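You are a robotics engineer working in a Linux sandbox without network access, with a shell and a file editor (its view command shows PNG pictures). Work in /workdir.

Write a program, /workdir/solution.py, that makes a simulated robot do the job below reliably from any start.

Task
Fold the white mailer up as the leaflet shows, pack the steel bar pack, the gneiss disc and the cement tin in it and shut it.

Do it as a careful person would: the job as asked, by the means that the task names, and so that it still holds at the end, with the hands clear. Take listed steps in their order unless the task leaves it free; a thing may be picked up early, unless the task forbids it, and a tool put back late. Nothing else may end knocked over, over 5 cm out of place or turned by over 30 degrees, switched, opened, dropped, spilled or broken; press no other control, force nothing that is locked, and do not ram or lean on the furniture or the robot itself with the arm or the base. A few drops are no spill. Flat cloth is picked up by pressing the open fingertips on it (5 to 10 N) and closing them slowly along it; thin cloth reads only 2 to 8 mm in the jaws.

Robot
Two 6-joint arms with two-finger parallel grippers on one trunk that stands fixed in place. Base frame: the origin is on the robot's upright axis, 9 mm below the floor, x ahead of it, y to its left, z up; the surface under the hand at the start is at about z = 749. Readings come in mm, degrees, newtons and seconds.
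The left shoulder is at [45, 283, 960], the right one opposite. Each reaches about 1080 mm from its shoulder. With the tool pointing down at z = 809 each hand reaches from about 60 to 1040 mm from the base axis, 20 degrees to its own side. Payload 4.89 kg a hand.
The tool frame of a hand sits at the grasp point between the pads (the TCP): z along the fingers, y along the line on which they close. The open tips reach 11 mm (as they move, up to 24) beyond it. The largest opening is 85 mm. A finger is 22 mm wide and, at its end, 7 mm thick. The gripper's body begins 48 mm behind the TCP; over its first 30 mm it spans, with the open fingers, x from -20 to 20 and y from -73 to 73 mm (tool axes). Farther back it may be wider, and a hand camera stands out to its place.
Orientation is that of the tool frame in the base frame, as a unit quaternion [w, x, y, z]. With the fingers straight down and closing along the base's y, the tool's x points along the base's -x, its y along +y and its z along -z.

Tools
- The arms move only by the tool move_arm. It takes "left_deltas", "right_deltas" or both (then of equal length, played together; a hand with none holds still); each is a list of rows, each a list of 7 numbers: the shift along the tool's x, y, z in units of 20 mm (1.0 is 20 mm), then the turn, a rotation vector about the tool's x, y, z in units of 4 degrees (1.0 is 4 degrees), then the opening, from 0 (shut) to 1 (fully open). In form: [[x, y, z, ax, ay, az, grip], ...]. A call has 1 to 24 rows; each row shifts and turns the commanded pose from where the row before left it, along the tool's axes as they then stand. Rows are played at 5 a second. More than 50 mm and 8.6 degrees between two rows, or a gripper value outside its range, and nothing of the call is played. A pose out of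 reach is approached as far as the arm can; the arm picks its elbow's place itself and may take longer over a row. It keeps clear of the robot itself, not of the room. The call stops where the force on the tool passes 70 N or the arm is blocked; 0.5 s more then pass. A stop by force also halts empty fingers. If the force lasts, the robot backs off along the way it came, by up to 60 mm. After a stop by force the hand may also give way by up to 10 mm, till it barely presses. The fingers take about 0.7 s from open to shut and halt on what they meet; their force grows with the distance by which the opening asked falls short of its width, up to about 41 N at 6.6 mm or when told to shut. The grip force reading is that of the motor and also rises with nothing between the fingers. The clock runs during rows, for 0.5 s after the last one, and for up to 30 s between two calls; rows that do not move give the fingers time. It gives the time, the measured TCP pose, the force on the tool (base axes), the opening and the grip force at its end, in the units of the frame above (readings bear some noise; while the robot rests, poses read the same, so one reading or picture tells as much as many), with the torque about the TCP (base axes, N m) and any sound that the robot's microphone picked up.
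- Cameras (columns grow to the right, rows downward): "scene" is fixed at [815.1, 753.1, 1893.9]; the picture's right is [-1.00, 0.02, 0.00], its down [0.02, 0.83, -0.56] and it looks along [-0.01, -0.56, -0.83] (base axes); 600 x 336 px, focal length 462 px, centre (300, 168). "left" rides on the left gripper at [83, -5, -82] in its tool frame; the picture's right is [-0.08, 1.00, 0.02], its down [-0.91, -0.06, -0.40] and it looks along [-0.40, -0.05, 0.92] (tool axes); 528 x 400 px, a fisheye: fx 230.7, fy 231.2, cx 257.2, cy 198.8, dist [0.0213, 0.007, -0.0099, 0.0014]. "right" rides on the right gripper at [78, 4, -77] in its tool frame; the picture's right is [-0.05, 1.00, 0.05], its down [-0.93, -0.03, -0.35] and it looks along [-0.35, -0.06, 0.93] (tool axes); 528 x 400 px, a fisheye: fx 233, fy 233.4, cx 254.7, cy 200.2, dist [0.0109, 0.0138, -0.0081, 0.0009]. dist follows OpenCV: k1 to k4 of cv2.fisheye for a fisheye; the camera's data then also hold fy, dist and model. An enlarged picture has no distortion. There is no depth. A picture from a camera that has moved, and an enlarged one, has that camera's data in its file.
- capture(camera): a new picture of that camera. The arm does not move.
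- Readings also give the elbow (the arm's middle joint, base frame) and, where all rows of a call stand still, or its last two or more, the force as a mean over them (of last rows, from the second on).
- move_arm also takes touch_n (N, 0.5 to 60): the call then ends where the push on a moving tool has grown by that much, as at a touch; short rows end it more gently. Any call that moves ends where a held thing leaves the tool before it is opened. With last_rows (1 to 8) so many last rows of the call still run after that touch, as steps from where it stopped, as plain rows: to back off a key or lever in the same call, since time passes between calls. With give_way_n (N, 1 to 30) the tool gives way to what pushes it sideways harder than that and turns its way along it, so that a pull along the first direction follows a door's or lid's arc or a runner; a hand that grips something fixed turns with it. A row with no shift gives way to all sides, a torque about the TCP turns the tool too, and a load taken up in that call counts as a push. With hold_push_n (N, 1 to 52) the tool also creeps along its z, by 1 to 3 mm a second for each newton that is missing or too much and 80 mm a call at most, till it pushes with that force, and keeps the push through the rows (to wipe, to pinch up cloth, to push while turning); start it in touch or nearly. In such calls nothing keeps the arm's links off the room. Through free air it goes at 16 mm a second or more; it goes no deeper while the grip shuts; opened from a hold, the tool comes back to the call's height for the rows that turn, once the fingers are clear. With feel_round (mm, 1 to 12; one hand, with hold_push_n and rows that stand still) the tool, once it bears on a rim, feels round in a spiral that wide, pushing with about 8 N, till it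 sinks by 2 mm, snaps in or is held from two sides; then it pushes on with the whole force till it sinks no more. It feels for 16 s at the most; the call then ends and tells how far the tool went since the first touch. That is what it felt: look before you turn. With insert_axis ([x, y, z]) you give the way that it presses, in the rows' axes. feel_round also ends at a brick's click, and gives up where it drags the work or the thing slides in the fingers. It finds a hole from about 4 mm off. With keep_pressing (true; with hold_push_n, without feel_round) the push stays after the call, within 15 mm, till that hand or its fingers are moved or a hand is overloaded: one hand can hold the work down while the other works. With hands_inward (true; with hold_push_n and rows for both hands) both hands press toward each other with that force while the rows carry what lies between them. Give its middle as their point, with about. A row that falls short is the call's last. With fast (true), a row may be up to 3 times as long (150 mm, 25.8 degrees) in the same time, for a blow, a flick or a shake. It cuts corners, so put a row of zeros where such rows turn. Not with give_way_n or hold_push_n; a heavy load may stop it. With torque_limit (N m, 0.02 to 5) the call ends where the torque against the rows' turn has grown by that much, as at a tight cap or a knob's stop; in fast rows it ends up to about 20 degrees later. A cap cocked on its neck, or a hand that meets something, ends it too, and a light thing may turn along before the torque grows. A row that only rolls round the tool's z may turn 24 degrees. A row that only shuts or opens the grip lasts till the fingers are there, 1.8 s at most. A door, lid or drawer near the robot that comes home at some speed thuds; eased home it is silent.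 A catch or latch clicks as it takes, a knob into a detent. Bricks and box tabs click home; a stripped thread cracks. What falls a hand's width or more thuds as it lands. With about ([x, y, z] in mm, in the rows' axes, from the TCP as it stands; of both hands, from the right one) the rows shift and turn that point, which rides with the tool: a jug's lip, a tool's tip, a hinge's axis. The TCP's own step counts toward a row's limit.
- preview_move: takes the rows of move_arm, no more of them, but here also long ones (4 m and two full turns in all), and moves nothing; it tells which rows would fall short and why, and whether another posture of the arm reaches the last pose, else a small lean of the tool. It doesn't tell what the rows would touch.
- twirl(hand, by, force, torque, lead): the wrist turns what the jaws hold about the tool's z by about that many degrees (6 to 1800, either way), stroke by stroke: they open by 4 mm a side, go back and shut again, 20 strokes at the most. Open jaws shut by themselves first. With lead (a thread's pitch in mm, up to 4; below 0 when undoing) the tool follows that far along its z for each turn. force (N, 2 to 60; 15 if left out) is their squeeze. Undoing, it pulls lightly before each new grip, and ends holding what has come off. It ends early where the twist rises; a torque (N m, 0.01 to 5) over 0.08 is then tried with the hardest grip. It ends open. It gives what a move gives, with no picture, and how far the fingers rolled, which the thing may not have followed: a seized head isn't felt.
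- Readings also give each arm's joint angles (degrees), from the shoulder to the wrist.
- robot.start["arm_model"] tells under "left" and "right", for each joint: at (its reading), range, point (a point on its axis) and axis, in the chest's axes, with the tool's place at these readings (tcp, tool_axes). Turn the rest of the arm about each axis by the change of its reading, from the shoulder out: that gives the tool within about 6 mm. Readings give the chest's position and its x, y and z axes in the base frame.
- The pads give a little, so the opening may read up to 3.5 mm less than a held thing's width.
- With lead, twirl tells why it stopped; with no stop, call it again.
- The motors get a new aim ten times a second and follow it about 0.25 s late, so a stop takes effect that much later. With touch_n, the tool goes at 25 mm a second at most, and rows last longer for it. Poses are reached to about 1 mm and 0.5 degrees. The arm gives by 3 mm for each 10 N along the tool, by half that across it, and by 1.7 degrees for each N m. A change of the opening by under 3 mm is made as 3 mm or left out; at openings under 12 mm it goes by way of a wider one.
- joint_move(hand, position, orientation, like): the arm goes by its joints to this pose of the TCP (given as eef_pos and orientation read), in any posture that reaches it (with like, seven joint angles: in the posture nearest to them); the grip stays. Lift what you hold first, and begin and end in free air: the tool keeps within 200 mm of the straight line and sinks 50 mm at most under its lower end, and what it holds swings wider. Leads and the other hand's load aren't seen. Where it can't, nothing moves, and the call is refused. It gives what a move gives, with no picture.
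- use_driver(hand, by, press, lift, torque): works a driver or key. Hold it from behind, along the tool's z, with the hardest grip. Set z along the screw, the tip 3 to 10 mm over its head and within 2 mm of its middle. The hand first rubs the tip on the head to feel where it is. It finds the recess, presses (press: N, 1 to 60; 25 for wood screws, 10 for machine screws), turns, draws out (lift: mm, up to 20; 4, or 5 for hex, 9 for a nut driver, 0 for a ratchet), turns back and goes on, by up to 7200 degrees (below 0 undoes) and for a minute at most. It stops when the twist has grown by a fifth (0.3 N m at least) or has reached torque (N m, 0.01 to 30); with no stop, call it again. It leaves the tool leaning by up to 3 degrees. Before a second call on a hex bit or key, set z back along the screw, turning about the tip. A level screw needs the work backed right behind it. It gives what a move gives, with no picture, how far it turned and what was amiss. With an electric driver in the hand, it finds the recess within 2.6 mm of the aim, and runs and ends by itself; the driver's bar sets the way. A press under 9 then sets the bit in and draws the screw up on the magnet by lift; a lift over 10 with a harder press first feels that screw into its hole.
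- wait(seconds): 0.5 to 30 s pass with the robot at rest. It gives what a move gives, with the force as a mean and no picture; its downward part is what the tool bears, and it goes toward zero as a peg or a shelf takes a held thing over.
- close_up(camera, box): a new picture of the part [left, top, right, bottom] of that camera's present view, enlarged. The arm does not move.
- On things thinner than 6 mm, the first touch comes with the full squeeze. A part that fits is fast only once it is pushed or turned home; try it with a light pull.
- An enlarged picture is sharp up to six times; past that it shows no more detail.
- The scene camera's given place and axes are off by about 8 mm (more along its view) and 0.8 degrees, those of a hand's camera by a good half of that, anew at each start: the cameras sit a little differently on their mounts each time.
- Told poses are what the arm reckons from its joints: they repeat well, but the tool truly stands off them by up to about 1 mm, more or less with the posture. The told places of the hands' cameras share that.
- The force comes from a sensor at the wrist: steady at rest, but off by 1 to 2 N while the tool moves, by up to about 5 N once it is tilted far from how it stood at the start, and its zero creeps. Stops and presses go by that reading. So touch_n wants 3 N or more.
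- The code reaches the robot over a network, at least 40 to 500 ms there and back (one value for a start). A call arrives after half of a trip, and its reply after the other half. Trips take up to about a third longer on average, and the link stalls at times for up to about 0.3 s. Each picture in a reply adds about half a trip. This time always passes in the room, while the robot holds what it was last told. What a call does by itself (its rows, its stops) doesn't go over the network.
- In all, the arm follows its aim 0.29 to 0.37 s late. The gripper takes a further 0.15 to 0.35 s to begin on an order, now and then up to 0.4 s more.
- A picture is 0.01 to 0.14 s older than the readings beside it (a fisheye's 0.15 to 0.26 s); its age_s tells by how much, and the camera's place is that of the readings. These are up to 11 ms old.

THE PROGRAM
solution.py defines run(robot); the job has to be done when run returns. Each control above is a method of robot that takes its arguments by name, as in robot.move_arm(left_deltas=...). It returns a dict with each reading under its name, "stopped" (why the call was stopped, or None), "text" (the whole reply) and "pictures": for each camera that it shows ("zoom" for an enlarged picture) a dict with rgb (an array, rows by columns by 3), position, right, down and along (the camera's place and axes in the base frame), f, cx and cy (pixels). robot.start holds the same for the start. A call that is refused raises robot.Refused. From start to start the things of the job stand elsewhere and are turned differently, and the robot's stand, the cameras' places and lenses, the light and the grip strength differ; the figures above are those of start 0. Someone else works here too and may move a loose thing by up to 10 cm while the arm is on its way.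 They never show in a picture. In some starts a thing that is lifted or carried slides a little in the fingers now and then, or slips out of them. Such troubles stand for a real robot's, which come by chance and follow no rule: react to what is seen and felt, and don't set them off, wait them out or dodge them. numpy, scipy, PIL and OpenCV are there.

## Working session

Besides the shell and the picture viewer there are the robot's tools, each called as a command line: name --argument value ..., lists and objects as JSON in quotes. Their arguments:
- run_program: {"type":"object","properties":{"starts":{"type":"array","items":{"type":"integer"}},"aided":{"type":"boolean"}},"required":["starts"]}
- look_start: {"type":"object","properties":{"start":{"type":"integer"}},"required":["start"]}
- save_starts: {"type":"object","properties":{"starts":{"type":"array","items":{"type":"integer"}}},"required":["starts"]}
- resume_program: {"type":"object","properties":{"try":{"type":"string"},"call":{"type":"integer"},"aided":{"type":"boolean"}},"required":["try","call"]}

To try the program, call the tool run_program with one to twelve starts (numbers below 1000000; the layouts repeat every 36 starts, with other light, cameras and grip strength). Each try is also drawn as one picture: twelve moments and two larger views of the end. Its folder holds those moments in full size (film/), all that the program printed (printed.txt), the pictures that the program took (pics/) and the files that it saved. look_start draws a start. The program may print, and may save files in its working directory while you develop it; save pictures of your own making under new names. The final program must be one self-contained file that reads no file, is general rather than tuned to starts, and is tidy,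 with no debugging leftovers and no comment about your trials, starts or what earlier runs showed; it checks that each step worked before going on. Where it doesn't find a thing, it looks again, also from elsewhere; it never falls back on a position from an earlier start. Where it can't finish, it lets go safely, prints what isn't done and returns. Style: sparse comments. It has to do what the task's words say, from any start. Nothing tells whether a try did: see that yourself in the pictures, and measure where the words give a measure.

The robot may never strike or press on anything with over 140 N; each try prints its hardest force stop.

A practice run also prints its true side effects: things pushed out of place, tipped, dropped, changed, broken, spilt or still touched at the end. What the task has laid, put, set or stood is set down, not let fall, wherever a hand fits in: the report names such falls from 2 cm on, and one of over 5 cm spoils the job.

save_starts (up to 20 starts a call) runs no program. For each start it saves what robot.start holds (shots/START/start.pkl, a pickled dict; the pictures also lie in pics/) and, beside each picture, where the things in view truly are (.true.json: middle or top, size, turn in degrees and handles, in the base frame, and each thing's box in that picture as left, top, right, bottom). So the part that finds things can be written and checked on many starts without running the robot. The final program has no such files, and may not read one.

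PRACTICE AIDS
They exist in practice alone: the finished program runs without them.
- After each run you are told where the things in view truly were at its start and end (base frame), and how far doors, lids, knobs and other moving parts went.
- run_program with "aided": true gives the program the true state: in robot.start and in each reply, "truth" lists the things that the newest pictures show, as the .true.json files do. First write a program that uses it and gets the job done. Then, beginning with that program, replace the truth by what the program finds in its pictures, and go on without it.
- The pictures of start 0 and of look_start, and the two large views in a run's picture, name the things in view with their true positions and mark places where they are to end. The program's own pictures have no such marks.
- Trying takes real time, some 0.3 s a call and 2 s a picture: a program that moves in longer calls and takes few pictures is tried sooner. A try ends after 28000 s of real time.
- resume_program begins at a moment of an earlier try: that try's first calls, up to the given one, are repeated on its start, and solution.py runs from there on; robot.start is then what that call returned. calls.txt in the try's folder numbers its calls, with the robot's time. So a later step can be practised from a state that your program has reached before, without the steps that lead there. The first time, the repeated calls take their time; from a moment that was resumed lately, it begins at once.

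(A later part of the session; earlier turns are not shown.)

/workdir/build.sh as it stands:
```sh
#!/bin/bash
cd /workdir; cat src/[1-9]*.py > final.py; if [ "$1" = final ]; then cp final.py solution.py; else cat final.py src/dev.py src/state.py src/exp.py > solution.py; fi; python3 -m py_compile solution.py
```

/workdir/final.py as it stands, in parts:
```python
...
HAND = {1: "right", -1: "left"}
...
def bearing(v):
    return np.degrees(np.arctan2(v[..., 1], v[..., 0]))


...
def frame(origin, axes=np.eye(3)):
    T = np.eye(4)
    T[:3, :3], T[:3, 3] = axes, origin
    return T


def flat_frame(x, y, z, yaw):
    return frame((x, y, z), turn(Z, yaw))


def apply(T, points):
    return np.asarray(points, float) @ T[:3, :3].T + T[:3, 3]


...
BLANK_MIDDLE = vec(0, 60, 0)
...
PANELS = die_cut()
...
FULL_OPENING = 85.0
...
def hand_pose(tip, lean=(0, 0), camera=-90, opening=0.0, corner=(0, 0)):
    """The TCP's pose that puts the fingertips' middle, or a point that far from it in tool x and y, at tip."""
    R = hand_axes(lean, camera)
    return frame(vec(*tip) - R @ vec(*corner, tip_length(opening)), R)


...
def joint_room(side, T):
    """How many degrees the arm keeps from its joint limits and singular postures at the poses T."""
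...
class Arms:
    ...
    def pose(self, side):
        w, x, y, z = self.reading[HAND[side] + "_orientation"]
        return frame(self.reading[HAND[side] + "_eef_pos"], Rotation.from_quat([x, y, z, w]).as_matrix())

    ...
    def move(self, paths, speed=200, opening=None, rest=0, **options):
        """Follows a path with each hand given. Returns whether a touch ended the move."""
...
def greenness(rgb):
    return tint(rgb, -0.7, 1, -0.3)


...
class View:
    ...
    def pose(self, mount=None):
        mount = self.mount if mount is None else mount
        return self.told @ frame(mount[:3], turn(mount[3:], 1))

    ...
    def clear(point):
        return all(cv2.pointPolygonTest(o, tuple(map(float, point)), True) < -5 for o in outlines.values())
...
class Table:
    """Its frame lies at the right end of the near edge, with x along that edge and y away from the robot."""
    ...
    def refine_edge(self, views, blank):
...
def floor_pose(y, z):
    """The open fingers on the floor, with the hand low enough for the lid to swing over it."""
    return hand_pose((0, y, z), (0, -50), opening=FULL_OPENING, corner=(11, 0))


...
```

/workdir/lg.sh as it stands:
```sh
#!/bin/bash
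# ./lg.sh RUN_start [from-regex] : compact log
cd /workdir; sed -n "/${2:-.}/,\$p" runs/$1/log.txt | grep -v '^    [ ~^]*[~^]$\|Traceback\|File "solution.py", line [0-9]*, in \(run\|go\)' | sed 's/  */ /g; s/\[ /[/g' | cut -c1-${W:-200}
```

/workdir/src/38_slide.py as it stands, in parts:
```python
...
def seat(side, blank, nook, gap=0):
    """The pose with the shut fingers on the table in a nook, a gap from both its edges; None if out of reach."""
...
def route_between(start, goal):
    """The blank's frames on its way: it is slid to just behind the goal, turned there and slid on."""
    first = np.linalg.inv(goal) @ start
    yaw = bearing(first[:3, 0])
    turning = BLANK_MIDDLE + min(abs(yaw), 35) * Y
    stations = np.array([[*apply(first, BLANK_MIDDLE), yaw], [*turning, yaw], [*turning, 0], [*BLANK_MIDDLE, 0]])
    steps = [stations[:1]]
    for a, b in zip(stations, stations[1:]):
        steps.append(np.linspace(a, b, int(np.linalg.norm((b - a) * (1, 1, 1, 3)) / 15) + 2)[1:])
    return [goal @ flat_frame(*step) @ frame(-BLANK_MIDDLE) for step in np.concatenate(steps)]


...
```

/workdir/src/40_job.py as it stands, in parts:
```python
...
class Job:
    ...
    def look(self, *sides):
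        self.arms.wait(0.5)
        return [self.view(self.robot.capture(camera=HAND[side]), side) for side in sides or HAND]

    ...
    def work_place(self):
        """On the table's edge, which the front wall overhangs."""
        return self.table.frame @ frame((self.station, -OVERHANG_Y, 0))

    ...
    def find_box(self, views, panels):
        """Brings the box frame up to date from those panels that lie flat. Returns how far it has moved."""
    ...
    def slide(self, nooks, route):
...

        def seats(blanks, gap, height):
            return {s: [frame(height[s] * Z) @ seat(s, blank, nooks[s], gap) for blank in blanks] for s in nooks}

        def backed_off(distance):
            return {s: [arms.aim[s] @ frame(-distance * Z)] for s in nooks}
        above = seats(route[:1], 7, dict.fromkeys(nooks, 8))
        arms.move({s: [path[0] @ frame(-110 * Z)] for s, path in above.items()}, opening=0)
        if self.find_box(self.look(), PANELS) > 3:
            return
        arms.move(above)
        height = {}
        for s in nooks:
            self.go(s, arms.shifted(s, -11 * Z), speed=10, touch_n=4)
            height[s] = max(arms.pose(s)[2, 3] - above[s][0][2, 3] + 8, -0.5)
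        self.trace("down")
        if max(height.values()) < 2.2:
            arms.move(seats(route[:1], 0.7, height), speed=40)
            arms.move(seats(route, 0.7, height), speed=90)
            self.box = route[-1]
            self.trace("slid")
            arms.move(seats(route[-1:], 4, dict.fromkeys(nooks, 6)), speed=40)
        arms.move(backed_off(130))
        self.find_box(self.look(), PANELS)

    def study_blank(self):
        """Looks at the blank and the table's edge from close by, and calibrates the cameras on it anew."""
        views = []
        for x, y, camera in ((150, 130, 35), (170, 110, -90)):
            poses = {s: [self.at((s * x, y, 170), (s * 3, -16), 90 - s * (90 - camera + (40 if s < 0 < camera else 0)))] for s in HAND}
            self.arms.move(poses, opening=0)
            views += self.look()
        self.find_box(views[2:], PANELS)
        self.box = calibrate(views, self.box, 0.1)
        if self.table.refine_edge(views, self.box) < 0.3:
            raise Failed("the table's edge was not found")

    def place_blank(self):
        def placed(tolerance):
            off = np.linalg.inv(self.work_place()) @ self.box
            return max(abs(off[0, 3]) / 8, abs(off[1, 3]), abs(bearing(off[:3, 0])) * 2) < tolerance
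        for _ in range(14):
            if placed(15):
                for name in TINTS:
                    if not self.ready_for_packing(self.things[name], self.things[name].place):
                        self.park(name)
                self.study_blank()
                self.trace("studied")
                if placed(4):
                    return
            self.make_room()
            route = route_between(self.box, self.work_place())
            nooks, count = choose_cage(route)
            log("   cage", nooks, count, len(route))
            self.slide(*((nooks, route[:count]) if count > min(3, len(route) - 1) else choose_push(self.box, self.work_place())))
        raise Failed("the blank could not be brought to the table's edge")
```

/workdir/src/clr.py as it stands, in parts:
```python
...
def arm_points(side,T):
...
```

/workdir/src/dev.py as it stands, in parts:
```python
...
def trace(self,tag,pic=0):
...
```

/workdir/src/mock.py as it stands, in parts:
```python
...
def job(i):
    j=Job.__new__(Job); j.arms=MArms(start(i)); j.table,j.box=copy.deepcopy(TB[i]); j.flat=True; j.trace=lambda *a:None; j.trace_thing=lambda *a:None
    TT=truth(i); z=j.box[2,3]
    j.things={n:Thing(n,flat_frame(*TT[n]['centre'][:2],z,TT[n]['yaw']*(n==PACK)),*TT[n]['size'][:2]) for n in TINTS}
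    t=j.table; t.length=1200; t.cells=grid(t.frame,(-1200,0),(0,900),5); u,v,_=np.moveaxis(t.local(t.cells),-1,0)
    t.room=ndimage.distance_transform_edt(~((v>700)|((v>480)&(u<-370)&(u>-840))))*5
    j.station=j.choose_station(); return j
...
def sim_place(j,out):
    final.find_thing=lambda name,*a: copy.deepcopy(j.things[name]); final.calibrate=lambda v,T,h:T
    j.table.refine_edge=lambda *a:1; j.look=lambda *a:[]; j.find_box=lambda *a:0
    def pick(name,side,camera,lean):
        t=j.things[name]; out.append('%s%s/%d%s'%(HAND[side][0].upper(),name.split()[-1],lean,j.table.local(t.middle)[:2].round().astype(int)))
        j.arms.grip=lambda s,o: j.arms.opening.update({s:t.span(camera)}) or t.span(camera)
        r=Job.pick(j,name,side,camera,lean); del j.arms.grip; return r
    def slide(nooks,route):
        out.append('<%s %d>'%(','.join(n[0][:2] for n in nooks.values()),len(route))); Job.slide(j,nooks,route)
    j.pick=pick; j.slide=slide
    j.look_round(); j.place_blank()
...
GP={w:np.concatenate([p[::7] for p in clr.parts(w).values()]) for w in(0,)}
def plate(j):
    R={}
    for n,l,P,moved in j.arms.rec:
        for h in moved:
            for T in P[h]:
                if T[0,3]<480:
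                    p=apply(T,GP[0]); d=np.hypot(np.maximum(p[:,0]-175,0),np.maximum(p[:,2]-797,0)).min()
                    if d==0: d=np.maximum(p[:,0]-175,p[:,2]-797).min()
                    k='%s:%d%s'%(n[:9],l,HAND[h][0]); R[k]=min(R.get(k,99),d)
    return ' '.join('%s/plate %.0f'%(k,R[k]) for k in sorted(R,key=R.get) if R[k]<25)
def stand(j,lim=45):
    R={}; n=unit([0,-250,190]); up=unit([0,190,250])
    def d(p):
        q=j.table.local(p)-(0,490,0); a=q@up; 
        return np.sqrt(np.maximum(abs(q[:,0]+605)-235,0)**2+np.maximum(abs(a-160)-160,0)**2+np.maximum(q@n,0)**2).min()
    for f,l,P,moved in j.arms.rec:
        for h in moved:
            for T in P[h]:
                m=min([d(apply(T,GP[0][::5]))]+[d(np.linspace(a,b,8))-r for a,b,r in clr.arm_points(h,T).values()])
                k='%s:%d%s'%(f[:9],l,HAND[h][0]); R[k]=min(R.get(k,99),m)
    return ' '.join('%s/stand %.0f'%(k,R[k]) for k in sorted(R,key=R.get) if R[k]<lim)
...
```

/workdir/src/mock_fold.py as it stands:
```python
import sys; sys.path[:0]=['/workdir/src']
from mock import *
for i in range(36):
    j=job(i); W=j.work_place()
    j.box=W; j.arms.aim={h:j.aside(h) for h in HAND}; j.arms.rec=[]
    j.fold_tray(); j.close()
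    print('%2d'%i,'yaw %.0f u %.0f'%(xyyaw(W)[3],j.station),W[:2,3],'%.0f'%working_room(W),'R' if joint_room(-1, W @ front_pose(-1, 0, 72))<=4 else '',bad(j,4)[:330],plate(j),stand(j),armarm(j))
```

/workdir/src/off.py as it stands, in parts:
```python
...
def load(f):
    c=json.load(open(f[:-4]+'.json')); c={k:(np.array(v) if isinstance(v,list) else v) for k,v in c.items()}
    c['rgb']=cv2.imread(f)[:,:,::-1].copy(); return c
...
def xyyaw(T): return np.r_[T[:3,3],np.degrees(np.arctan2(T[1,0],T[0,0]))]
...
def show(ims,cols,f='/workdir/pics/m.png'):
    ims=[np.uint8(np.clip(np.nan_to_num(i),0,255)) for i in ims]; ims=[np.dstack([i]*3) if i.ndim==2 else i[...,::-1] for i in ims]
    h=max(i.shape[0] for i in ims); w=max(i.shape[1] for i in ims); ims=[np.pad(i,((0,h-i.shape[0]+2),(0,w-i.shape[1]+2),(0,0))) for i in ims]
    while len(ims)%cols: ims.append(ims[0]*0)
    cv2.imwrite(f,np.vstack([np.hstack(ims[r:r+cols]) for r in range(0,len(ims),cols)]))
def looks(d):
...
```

```bash
cd /workdir && ./lg.sh 036_start14
```

```text
 box agreed 0.92
 6 104.1 above l[-146 138 7] e1 w0 F[0 0 0] r[148 140 8] e1 w0 F[-1 1 1] box [0 -1 0 0] 
 7 105.8 h l[-146 139 0] e1 w0 F[1 0 2] r[148 140 0] e1 w0 F[0 1 2] box [0 -1 0 0] 
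 8 107.5 in l[-130 134 0] e2 w0 F[-2 1 5] r[131 135 0] e3 w0 F[4 2 5] box [0 -1 0 0] 
 9 110.0 slid 0 l[-129 133 0] e2 w0 F[-2 -3 6] r[129 136 0] e3 w0 F[-1 3 5] box [4 -1 2 0] 
 10 113.0 slid 0 l[-123 134 1] e2 w0 F[-1 -4 7] r[129 134 0] e3 w0 F[-2 3 4] box [2 1 0 0] 
 11 115.7 slid 0 l[-121 136 0] e2 w0 F[1 3 5] r[128 135 0] e3 w0 F[1 6 7] box [2 3 0 0] 
 12 118.0 slid 0 l[-121 134 1] e2 w0 F[0 -3 5] r[128 132 0] e3 w0 F[1 -5 7] box [0 -1 0 0] 
 13 120.7 slid 0 l[-126 135 0] e3 w0 F[2 2 6] r[128 134 0] e2 w0 F[3 -5 7] box [-8 -1 -1 0] 
 14 123.5 slid 0 l[-128 135 0] e3 w0 F[3 3 6] r[130 134 0] e2 w0 F[2 -4 7] box [-4 -1 -1 0] 
 15 126.2 slid 0 l[-128 133 0] e3 w0 F[3 3 6] r[130 133 0] e2 w0 F[3 -2 7] box [-3 -1 -1 0] 
 16 127.1 slid 0 l[-131 131 0] e3 w0 F[-4 -2 8] r[128 133 0] e3 w0 F[-3 -3 7] box [-5 -3 -1 0] 
 17 129.0 slid 0 l[-130 131 0] e3 w0 F[-2 -5 9] r[128 135 0] e3 w0 F[-2 3 6] box [5 -1 2 0] 
 18 131.7 slid 0 l[-129 132 0] e3 w0 F[-2 -5 10] r[128 136 0] e3 w0 F[-2 3 5] box [4 -1 2 0] 
 19 134.4 slid 0 l[-125 134 1] e2 w0 F[-2 -4 7] r[127 134 0] e3 w0 F[-2 4 5] box [4 -1 1 0] 
 20 137.2 slid 0 l[-120 136 1] e3 w0 F[1 4 6] r[128 134 0] e3 w0 F[0 4 6] box [1 4 0 0] 
 21 138.5 slid 0 l[-120 136 0] e3 w0 F[0 4 6] r[127 134 0] e3 w0 F[0 6 9] box [1 3 0 0] 
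```

```bash
cd /workdir && python3 - <<'EOF'
p='/workdir/src/40_job.py'; s=open(p).read()
a=s.index('        def seats(blanks, gap, height):'); b=s.index('    def study_blank')
s=s[:a]+'''        def seats(blanks, gap, height):
            return {s: [frame((height + level[s]) * Z) @ seat(s, blank, nooks[s], gap) for blank in blanks] for s in nooks}
        level = dict.fromkeys(nooks, 0)
        above = seats(route[:1], 7, 8)
        arms.move({s: [path[0] @ frame(-110 * Z)] for s, path in above.items()}, opening=0)
        if self.find_box(self.look(), PANELS) > 3:
            return
        arms.move(above)
        arms.move(seats(route[:1], 7, -2), speed=15, rest=2)
        level = {s: arms.pose(s)[2, 3] - above[s][0][2, 3] + 8 for s in nooks}
        self.trace("down")
        if max(level.values()) < 2.2:
            # Unless they bear on the table, the fingertips climb onto the card.
            paths, s = seats(route, 1, -2.5), min(nooks)
            arms.move(paths, speed=25, touch_n=25)
            self.box = route[np.argmin([np.linalg.norm((pose - arms.pose(s))[:3, 3]) for pose in paths[s]])]
            self.trace("slid")
            arms.move(seats([self.box], 4, 3), speed=25)
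        arms.move({s: [arms.aim[s] @ frame(-130 * Z)] for s in nooks})
        self.find_box(self.look(), PANELS)

'''+s[b:]
s=s.replace("return max(abs(off[0, 3]) / 8, abs(off[1, 3]), abs(bearing(off[:3, 0])) * 2) < tolerance","return max(abs(off[0, 3]) / 3, abs(off[1, 3]), abs(bearing(off[:3, 0])) * 2) < tolerance").replace("if placed(4):","if placed(6):")
open(p,'w').write(s)
p='/workdir/src/38_slide.py'; s=open(p).read()
s=s.replace("[*turning, 0], [*BLANK_MIDDLE, 0]])","[*turning, 0], [*BLANK_MIDDLE - 2 * Y, 0]])")
open(p,'w').write(s)
EOF
./build.sh
cat > /tmp/c.py <<'EOF'
import sys; sys.path[:0]=['/workdir/src','/workdir']
from off import *; from final import *; import final
final.log=lambda *a:None
np.set_printoptions(precision=1,suppress=True,linewidth=200)
ims=[]
for d in ('031_start7','031_start14','031_start1','031_start29'):
    L=looks(d); i=int(d.split('start')[1])
    V=[v for l in L if l['tag']=='look_round' for v in l['V']][:6]
    M={v.side:v.mount for v in L[-1]['V']}
    for v in V: v.mount=M[v.side]
    B=[l for l in L if l['tag'] in('pick','slide')][0]['box']
    t=Table(V,B); print(d,xyyaw(t.frame),t.refine_edge(V,B),xyyaw(t.frame))
    S=[l for l in L if l['tag']=='study_blank'][:2]; V=[v for l in S for v in l['V']]
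    print(t.refine_edge(V,S[0]['true']),xyyaw(t.frame))
    if i==7:
        ims=[v.rgb for v in V]+[(greenness(v.rgb))*1500+100 for v in V]
show([cv2.resize(np.nan_to_num(i),None,fx=.7,fy=.7) for i in ims],4)
EOF
python3 /tmp/c.py
```

```text
031_start7 [342.3 -99.5 747.6 -97. ] 0.980225988700565 [ 342.4 -102.2  747.6  -97.1]
0.2857142857142857 [ 336.2 -132.3  747.6  -96.2]
031_start14 [ 177.7 -297.5  738.2 -144. ] 0.9863636363636363 [ 177.2 -300.3  738.2 -143.8]
0.7333333333333333 [ 173.1 -293.8  738.2 -145.2]
031_start1 [ 186.6 -236.1  743.6 -135.5] 0.9528795811518325 [ 189.5 -233.2  743.6 -135.4]
1.0 [ 187.8 -231.5  743.6 -135.6]
031_start29 [296.7 -49.  740.8 -99.5] 0.9891891891891892 [296.1 -50.1 740.8 -99.6]
0.43243243243243246 [ 293.8  -49.8  740.8 -100.1]
```

View /workdir/pics/m.png

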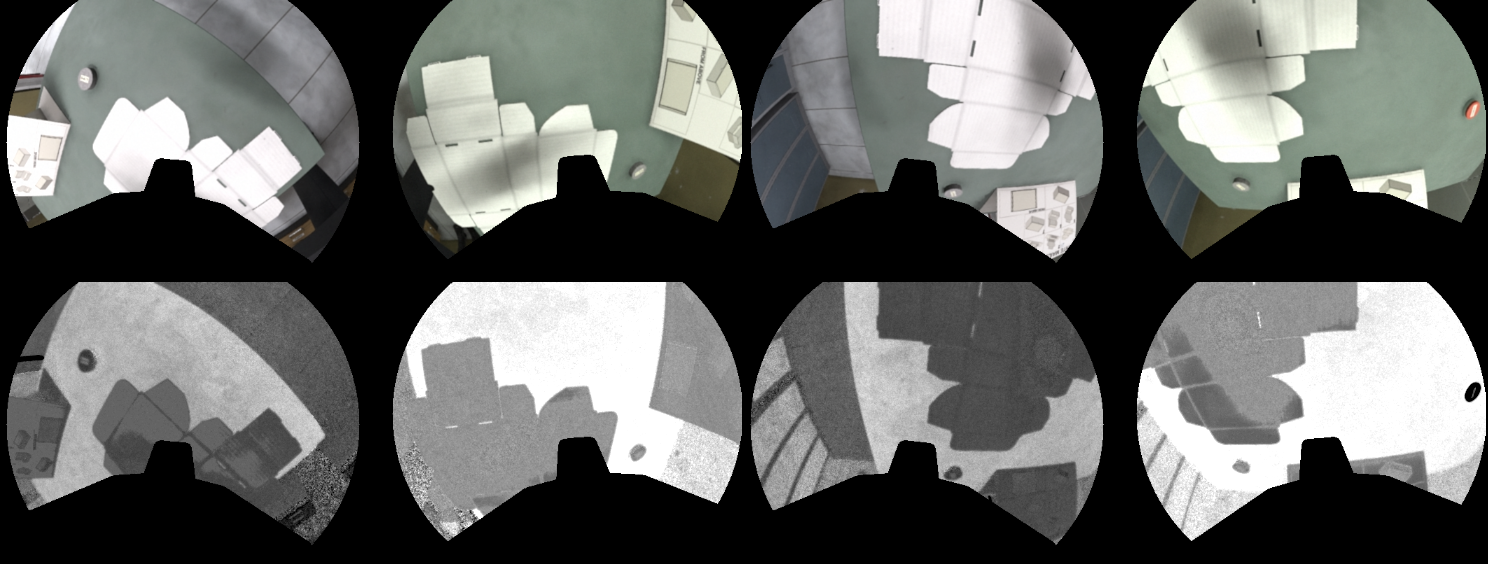

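```bash
cd /workdir && cat > /tmp/c.py <<'EOF'
import sys; sys.path[:0]=['/workdir/src','/workdir']
from off import *; from final import *; import final
L=looks('031_start14'); print([(l['tag'],l['n']) for l in L][-9:])
ims=[v.rgb for l in L if l['tag'] in('back','ears','left') for v in l['V'][::-1]]
show([cv2.resize(np.nan_to_num(i),None,fx=1,fy=1)[:330] for i in ims[:2]+ims[4:]],2)
EOF
python3 /tmp/c.py
```

```text
[('study_blank', 178), ('study_blank', 183), ('back', 204), ('front', 214), ('ears held', 227), ('ears', 233), ('ears held', 248), ('ears', 254), ('left', 288)]
```

View /workdir/pics/m.png

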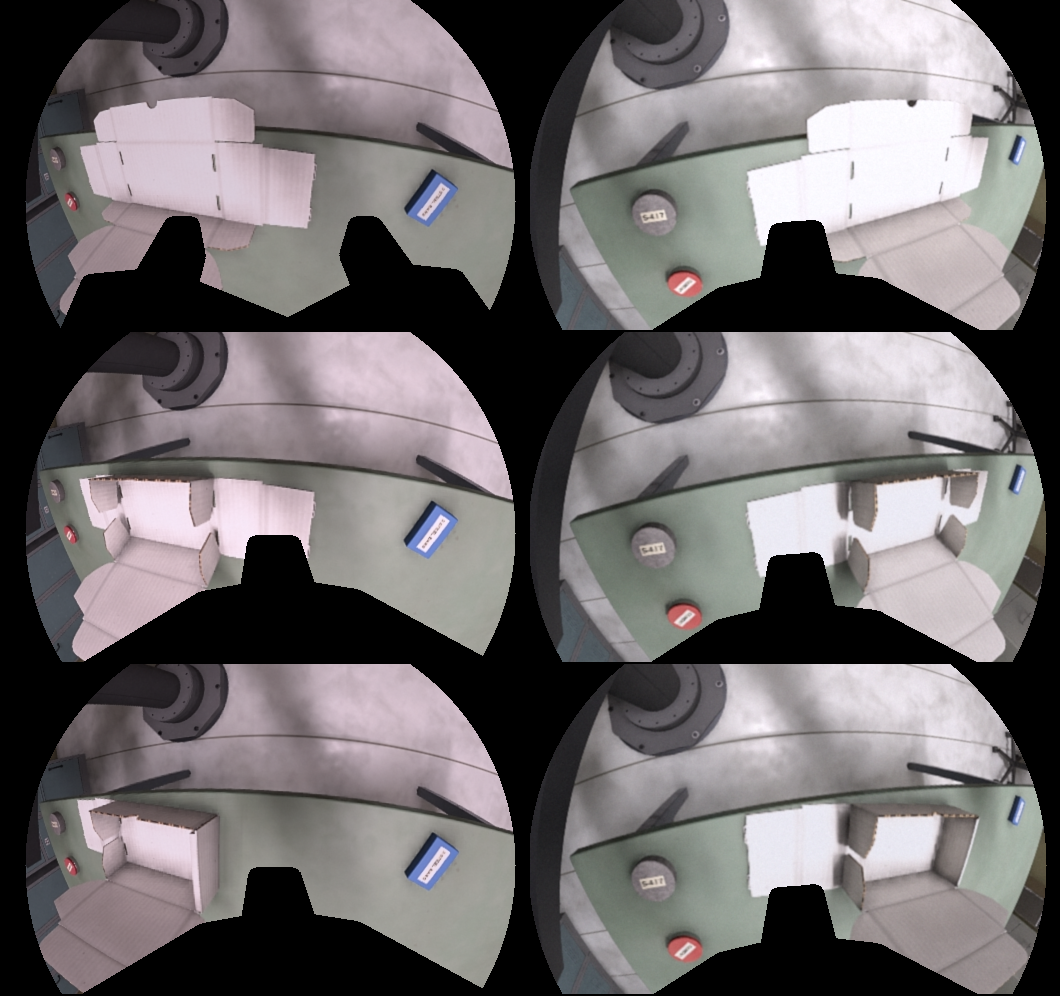

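```bash
cd /workdir && grep -n "touch_n=25\|placed(6)" src/40_job.py && ls runs | tail -3
python3 - <<'EOF'
p='/workdir/src/mock.py'; s=open(p).read()
s=s.replace("j.trace=lambda *a:None; j.trace_thing","j.look=lambda *a,**k:[]; j.save_state=lambda *a:None; j.find_box=lambda *a:0; j.trace=lambda *a:None; j.trace_thing")
s=s.replace("j.look=lambda *a:[]; j.find_box=lambda *a:0\n    def pick","pass\n    def pick")
a=s.index('def plate(j)'); b=s.index('def stand')
s=s[:a]+'''def plate_gap(h,T):
    def d(p):
        q=np.c_[p[:,0]-175,p[:,2]-797]; return (np.linalg.norm(np.maximum(q,0),axis=1)+np.minimum(q.max(1),0)).min()
    return min([(d(apply(T,GP[0])),'hand')]+[(d(np.linspace(a,b,20))-r,n) for n,(a,b,r) in clr.arm_points(h,T).items() if n[0] in 'wf'])
def plate(j,lim=20):
    R={}
    for n,l,P,moved in j.arms.rec:
        for h in moved:
            for T in P[h]:
                if T[0,3]<600:
                    d,what=plate_gap(h,T); k='%s:%d%s.%s'%(n[:9],l,HAND[h][0],what); R[k]=min(R.get(k,99),d)
    return ' '.join('%s/plate %.0f'%(k,R[k]) for k in sorted(R,key=R.get) if R[k]<lim)
'''+s[b:]
open(p,'w').write(s)
EOF
cat > /tmp/d.py <<'EOF'
import sys; sys.path[:0]=['/workdir/src']
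from mock import *
B=pickle.load(open('runs/031_start29/state_placed.pkl','rb'))['box']; print(xyyaw(B))
for z in (40,25,20,6): print(z,plate_gap(-1,B@floor_pose(-36,z)))
def fp(y,z,lean,x=0,cam=-90): return hand_pose((x, y, z), lean, cam,opening=FULL_OPENING, corner=(11, 0))
for i in range(36):
    j=job(i); W=j.work_place(); g=plate_gap(-1,W@floor_pose(-36,3))
    if g[0]<25: print(i,xyyaw(W),j.station,'%.0f %s'%g,*['%s: %.0f %s r%.0f'%(l,*plate_gap(h,W@fp(-36,3,l)),joint_room(h,W@fp(-36,3,l))) for h,l in((-1,(0,-45)),(-1,(0,-42)),(-1,(0,-38)),(1,(0,-50)))])
EOF
python3 /tmp/d.py
```

```text
184:            arms.move(paths, speed=25, touch_n=25)
214:                if placed(6):
034_start14
035_start14
036_start14
[409. 133. 741. -99.]
40 (np.float64(26.732832363423086), 'w2')
25 (np.float64(11.732832363423086), 'w2')
20 (np.float64(6.732832363423313), 'w2')
6 (np.float64(-7.267167636576687), 'w2')
2 [461. 118. 745. -98.] -290.0 -6 w2 (0, -45): 17 w2 r16 (0, -42): 31 w2 r16 (0, -38): 49 w2 r16 (0, -50): 33 w2 r35
7 [452. 126. 748. -97.] -235.0 -3 w2 (0, -45): 20 w2 r14 (0, -42): 33 w2 r14 (0, -38): 50 w2 r14 (0, -50): 36 w2 r35
15 [ 481.   88.  744. -103.] -265.0 -3 w2 (0, -45): 21 w2 r20 (0, -42): 36 w2 r20 (0, -38): 55 w2 r20 (0, -50): 39 w2 r34
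27 [ 441.  113.  734. -101.] -280.0 -18 w2 (0, -45): 5 w2 r14 (0, -42): 18 w2 r14 (0, -38): 35 w2 r14 (0, -50): 30 w2 r33
28 [441. 137. 745. -97.] -255.0 -6 w2 (0, -45): 17 w2 r12 (0, -42): 30 w2 r12 (0, -38): 47 w2 r12 (0, -50): 34 w2 r34
29 [ 409.  133.  741. -100.] -200.0 -10 w2 (0, -45): 13 w2 r9 (0, -42): 26 w2 r9 (0, -38): 43 w2 r9 (0, -50): 41 w2 r32
30 [ 485.   89.  740. -105.] -240.0 -3 w2 (0, -45): 20 w2 r19 (0, -42): 34 w2 r20 (0, -38): 53 w2 r20 (0, -50): 43 w2 r33
35 [436. 134. 733. -99.] -245.0 -19 w2 (0, -45): 4 w2 r12 (0, -42): 17 w2 r12 (0, -38): 34 w2 r12 (0, -50): 27 w2 r33
```

```bash
cd /workdir && cat > /tmp/d.py <<'EOF'
import sys; sys.path[:0]=['/workdir/src']
from mock import *
def fp(psi,y=-39,lean=50): return flat_frame(0,y,3,psi)@hand_pose((0,0,0),(0,-lean),opening=FULL_OPENING, corner=(11, 0))
for psi,y in((0,-36),(15,-39),(20,-39),(25,-38)): print(psi,[a for a in np.arange(130,150,.5) if clr.clear(fp(psi,y),85,{'back':a},lim=.3).count('lid')+clr.clear(fp(psi,y),85,{'back':a},lim=.3).count('flap')][:1])
for i in range(36):
    j=job(i); W=j.work_place()
    print(i,xyyaw(W),j.station,*['| %.0f %s r%.0f'%(*plate_gap(-1,W@fp(p)),joint_room(-1,W@fp(p))) for p in(0,15,20,25)])
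EOF
python3 /tmp/d.py
```

```text
0 [np.float64(138.0)]
15 [np.float64(138.0)]
20 [np.float64(137.5)]
25 [np.float64(137.0)]
0 [ 672.   66.  749. -133.] -555.0 | 210 w2 r41 | 190 w2 r41 | 184 w2 r41 | 180 w2 r42
1 [ 677.  134.  743. -135.] -610.0 | 215 w2 r37 | 194 w2 r37 | 189 w2 r37 | 184 w2 r37
2 [461. 118. 745. -98.] -290.0 | -6 w2 r16 | 6 w2 r20 | 12 w2 r22 | 20 w2 r23
3 [ 682.  104.  735. -133.] -585.0 | 216 w2 r40 | 196 w2 r40 | 191 w2 r40 | 186 w2 r41
4 [ 639.  158.  730. -124.] -580.0 | 153 w2 r30 | 138 w2 r30 | 135 w2 r31 | 132 w2 r32
5 [ 606.   77.  732. -128.] -505.0 | 134 w2 r31 | 116 w2 r32 | 111 w2 r33 | 107 w2 r34
6 [ 670.  100.  745. -136.] -580.0 | 213 w2 r39 | 191 w2 r38 | 186 w2 r38 | 181 w2 r38
7 [452. 126. 748. -97.] -235.0 | -3 w2 r14 | 10 w2 r19 | 17 w2 r20 | 25 w2 r22
8 [ 669.  110.  731. -138.] -530.0 | 212 w2 r39 | 191 w2 r38 | 185 w2 r38 | 180 w2 r38
9 [ 624.  172.  746. -123.] -530.0 | 138 w2 r26 | 124 w2 r27 | 121 w2 r27 | 118 w2 r28
10 [ 604.  194.  730. -121.] -530.0 | 111 w2 r23 | 98 w2 r24 | 96 w2 r24 | 94 w2 r25
11 [ 650.  155.  744. -127.] -565.0 | 171 w2 r31 | 154 w2 r31 | 151 w2 r32 | 148 w2 r32
12 [ 643.    1.  734. -140.] -490.0 | 201 w2 r43 | 176 w2 r43 | 170 w2 r43 | 164 w2 r44
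13 [ 651.  139.  732. -127.] -555.0 | 171 w2 r33 | 155 w2 r33 | 151 w2 r34 | 148 w2 r34
14 [ 605.  -87.  739. -144.] -470.0 | 182 w2 r47 | 155 w2 r47 | 147 w2 r48 | 140 w2 r49
15 [ 481.   88.  744. -103.] -265.0 | -4 w2 r20 | 3 w2 r24 | 8 w2 r25 | 15 w2 r27
16 [ 647.  154.  747. -126.] -595.0 | 167 w2 r30 | 151 w2 r31 | 147 w2 r31 | 144 w2 r32
17 [ 632.   60.  731. -132.] -560.0 | 168 w2 r36 | 148 w2 r37 | 143 w2 r37 | 138 w2 r38
18 [ 605.  196.  746. -122.] -510.0 | 118 w2 r22 | 105 w2 r23 | 102 w2 r23 | 100 w2 r24
19 [ 664.  137.  740. -128.] -580.0 | 187 w2 r34 | 170 w2 r35 | 166 w2 r35 | 162 w2 r36
20 [ 674.  158.  734. -139.] -580.0 | 216 w2 r37 | 194 w2 r35 | 189 w2 r35 | 184 w2 r35
21 [ 613.  190.  748. -124.] -505.0 | 128 w2 r23 | 113 w2 r24 | 110 w2 r24 | 108 w2 r25
22 [ 684.  117.  734. -130.] -585.0 | 212 w2 r39 | 193 w2 r39 | 189 w2 r40 | 185 w2 r40
23 [ 652.  110.  744. -128.] -585.0 | 178 w2 r34 | 160 w2 r35 | 156 w2 r35 | 152 w2 r36
24 [ 666.  108.  748. -139.] -565.0 | 214 w2 r38 | 191 w2 r37 | 185 w2 r37 | 180 w2 r37
25 [ 616.  186.  738. -124.] -500.0 | 129 w2 r24 | 115 w2 r25 | 112 w2 r25 | 109 w2 r26
26 [ 611.  153.  732. -123.] -535.0 | 124 w2 r26 | 110 w2 r27 | 107 w2 r28 | 105 w2 r29
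27 [ 441.  113.  734. -101.] -280.0 | -18 w2 r15 | -6 w2 r19 | -0 w2 r20 | 8 w2 r22
28 [441. 137. 745. -97.] -255.0 | -6 w2 r13 | 7 w2 r17 | 14 w2 r18 | 22 w2 r20
29 [ 409.  133.  741. -100.] -200.0 | -10 w2 r10 | 4 w2 r14 | 11 w2 r15 | 19 w2 r17
30 [ 485.   89.  740. -105.] -240.0 | -5 w2 r19 | -2 w2 r23 | 2 w2 r25 | 7 w2 r26
31 [ 604.  189.  735. -121.] -470.0 | 113 w2 r23 | 100 w2 r24 | 97 w2 r24 | 96 w2 r25
32 [ 670.  130.  735. -128.] -570.0 | 192 w2 r36 | 175 w2 r36 | 171 w2 r37 | 168 w2 r37
33 [ 660.   93.  736. -140.] -525.0 | 209 w2 r38 | 187 w2 r37 | 180 w2 r38 | 175 w2 r38
34 [ 669.   82.  733. -136.] -530.0 | 209 w2 r40 | 188 w2 r40 | 183 w2 r40 | 178 w2 r40
35 [436. 134. 733. -99.] -245.0 | -19 w2 r13 | -7 w2 r17 | -0 w2 r18 | 7 w2 r19
```

```bash
cd /workdir && python3 src/mock_fold.py 2>&1 | cut -c1-330
```

```text
 0 yaw -133 u -555 [672.  66.] 19     
 1 yaw -135 u -610 [677. 134.] 12     
 2 yaw -98 u -290 [461. 118.] 9 R  raise_bac:1153l.w2/plate -3 raise_bac:1155l.w2/plate -3 fold_flap:1359r.w2/plate 19  
 3 yaw -133 u -585 [682. 104.] 17     
 4 yaw -124 u -580 [639. 158.] 22     
 5 yaw -128 u -505 [606.  77.] 18     
 6 yaw -136 u -580 [670. 100.] 12     
 7 yaw -97 u -235 [452. 126.] 7 R raise_bac:1169l/near 3 raise_bac:1153l.w2/plate -0 raise_bac:1155l.w2/plate -0 fold_flap:1359r.w2/plate 13  
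 8 yaw -138 u -530 [669. 110.] 9     
 9 yaw -123 u -530 [624. 172.] 21     
10 yaw -121 u -530 [604. 194.] 17     
11 yaw -127 u -565 [650. 155.] 19     
12 yaw -140 u -490 [643.   1.] 13     
13 yaw -127 u -555 [651. 139.] 21     
14 yaw -144 u -470 [605. -87.] 0  roll_side:1225r/near 1   
15 yaw -103 u -265 [481.  88.] 15 R  raise_bac:1153l.w2/plate -0 raise_bac:1155l.w2/plate -0  
16 yaw -126 u -595 [647. 154.] 20     
17 yaw -132 u -560 [632.  60.] 17     
18 yaw -122 u -510 [605. 196.] 17     
19 yaw -128 u -580 [664. 137.] 19     
20 yaw -139 u -580 [674. 158.] 7     
21 yaw -124 u -505 [613. 190.] 18     
22 yaw -130 u -585 [684. 117.] 20     
23 yaw -128 u -585 [652. 110.] 21     
24 yaw -139 u -565 [666. 108.] 9     
25 yaw -124 u -500 [616. 186.] 19     
26 yaw -123 u -535 [611. 153.] 21     
27 yaw -101 u -280 [441. 113.] 8 R raise_bac:1169l/near 3 raise_bac:1153l.w2/plate -15 raise_bac:1155l.w2/plate -15 fold_flap:1359r.w2/plate -10 fold_flap:1362r.w2/plate 7 raise_bac:1168l.w2/plate 13  
28 yaw -97 u -255 [441. 137.] 5 R raise_bac:1169l/near 1 raise_bac:1153l.w2/plate -3 raise_bac:1155l.w2/plate -3 fold_flap:1359r.w2/plate 3  
29 yaw -100 u -200 [409. 133.] 3 R raise_bac:1169l/near -3 fold_ear:1196l/near 3 fold_ear:1197l/near 3 fold_flap:1359r.w2/plate -22 raise_bac:1153l.w2/plate -7 raise_bac:1155l.w2/plate -7 raise_fro:1177r.hand/plate 2 fold_flap:1362r.w2/plate 8 raise_fro:1180r.hand/plate 12 raise_bac:1149l.hand/plate 16  
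30 yaw -105 u -240 [485.  89.] 15 R  raise_bac:1153l.w2/plate -1 raise_bac:1155l.w2/plate -1  
31 yaw -121 u -470 [604. 189.] 17     
32 yaw -128 u -570 [670. 130.] 21     
33 yaw -140 u -525 [660.  93.] 8     
34 yaw -136 u -530 [669.  82.] 14     
35 yaw -99 u -245 [436. 134.] 6 R raise_bac:1169l/near -0 raise_bac:1153l.w2/plate -16 raise_bac:1155l.w2/plate -16 fold_flap:1359r.w2/plate -11 fold_flap:1362r.w2/plate 6 raise_bac:1168l.w2/plate 12  
```

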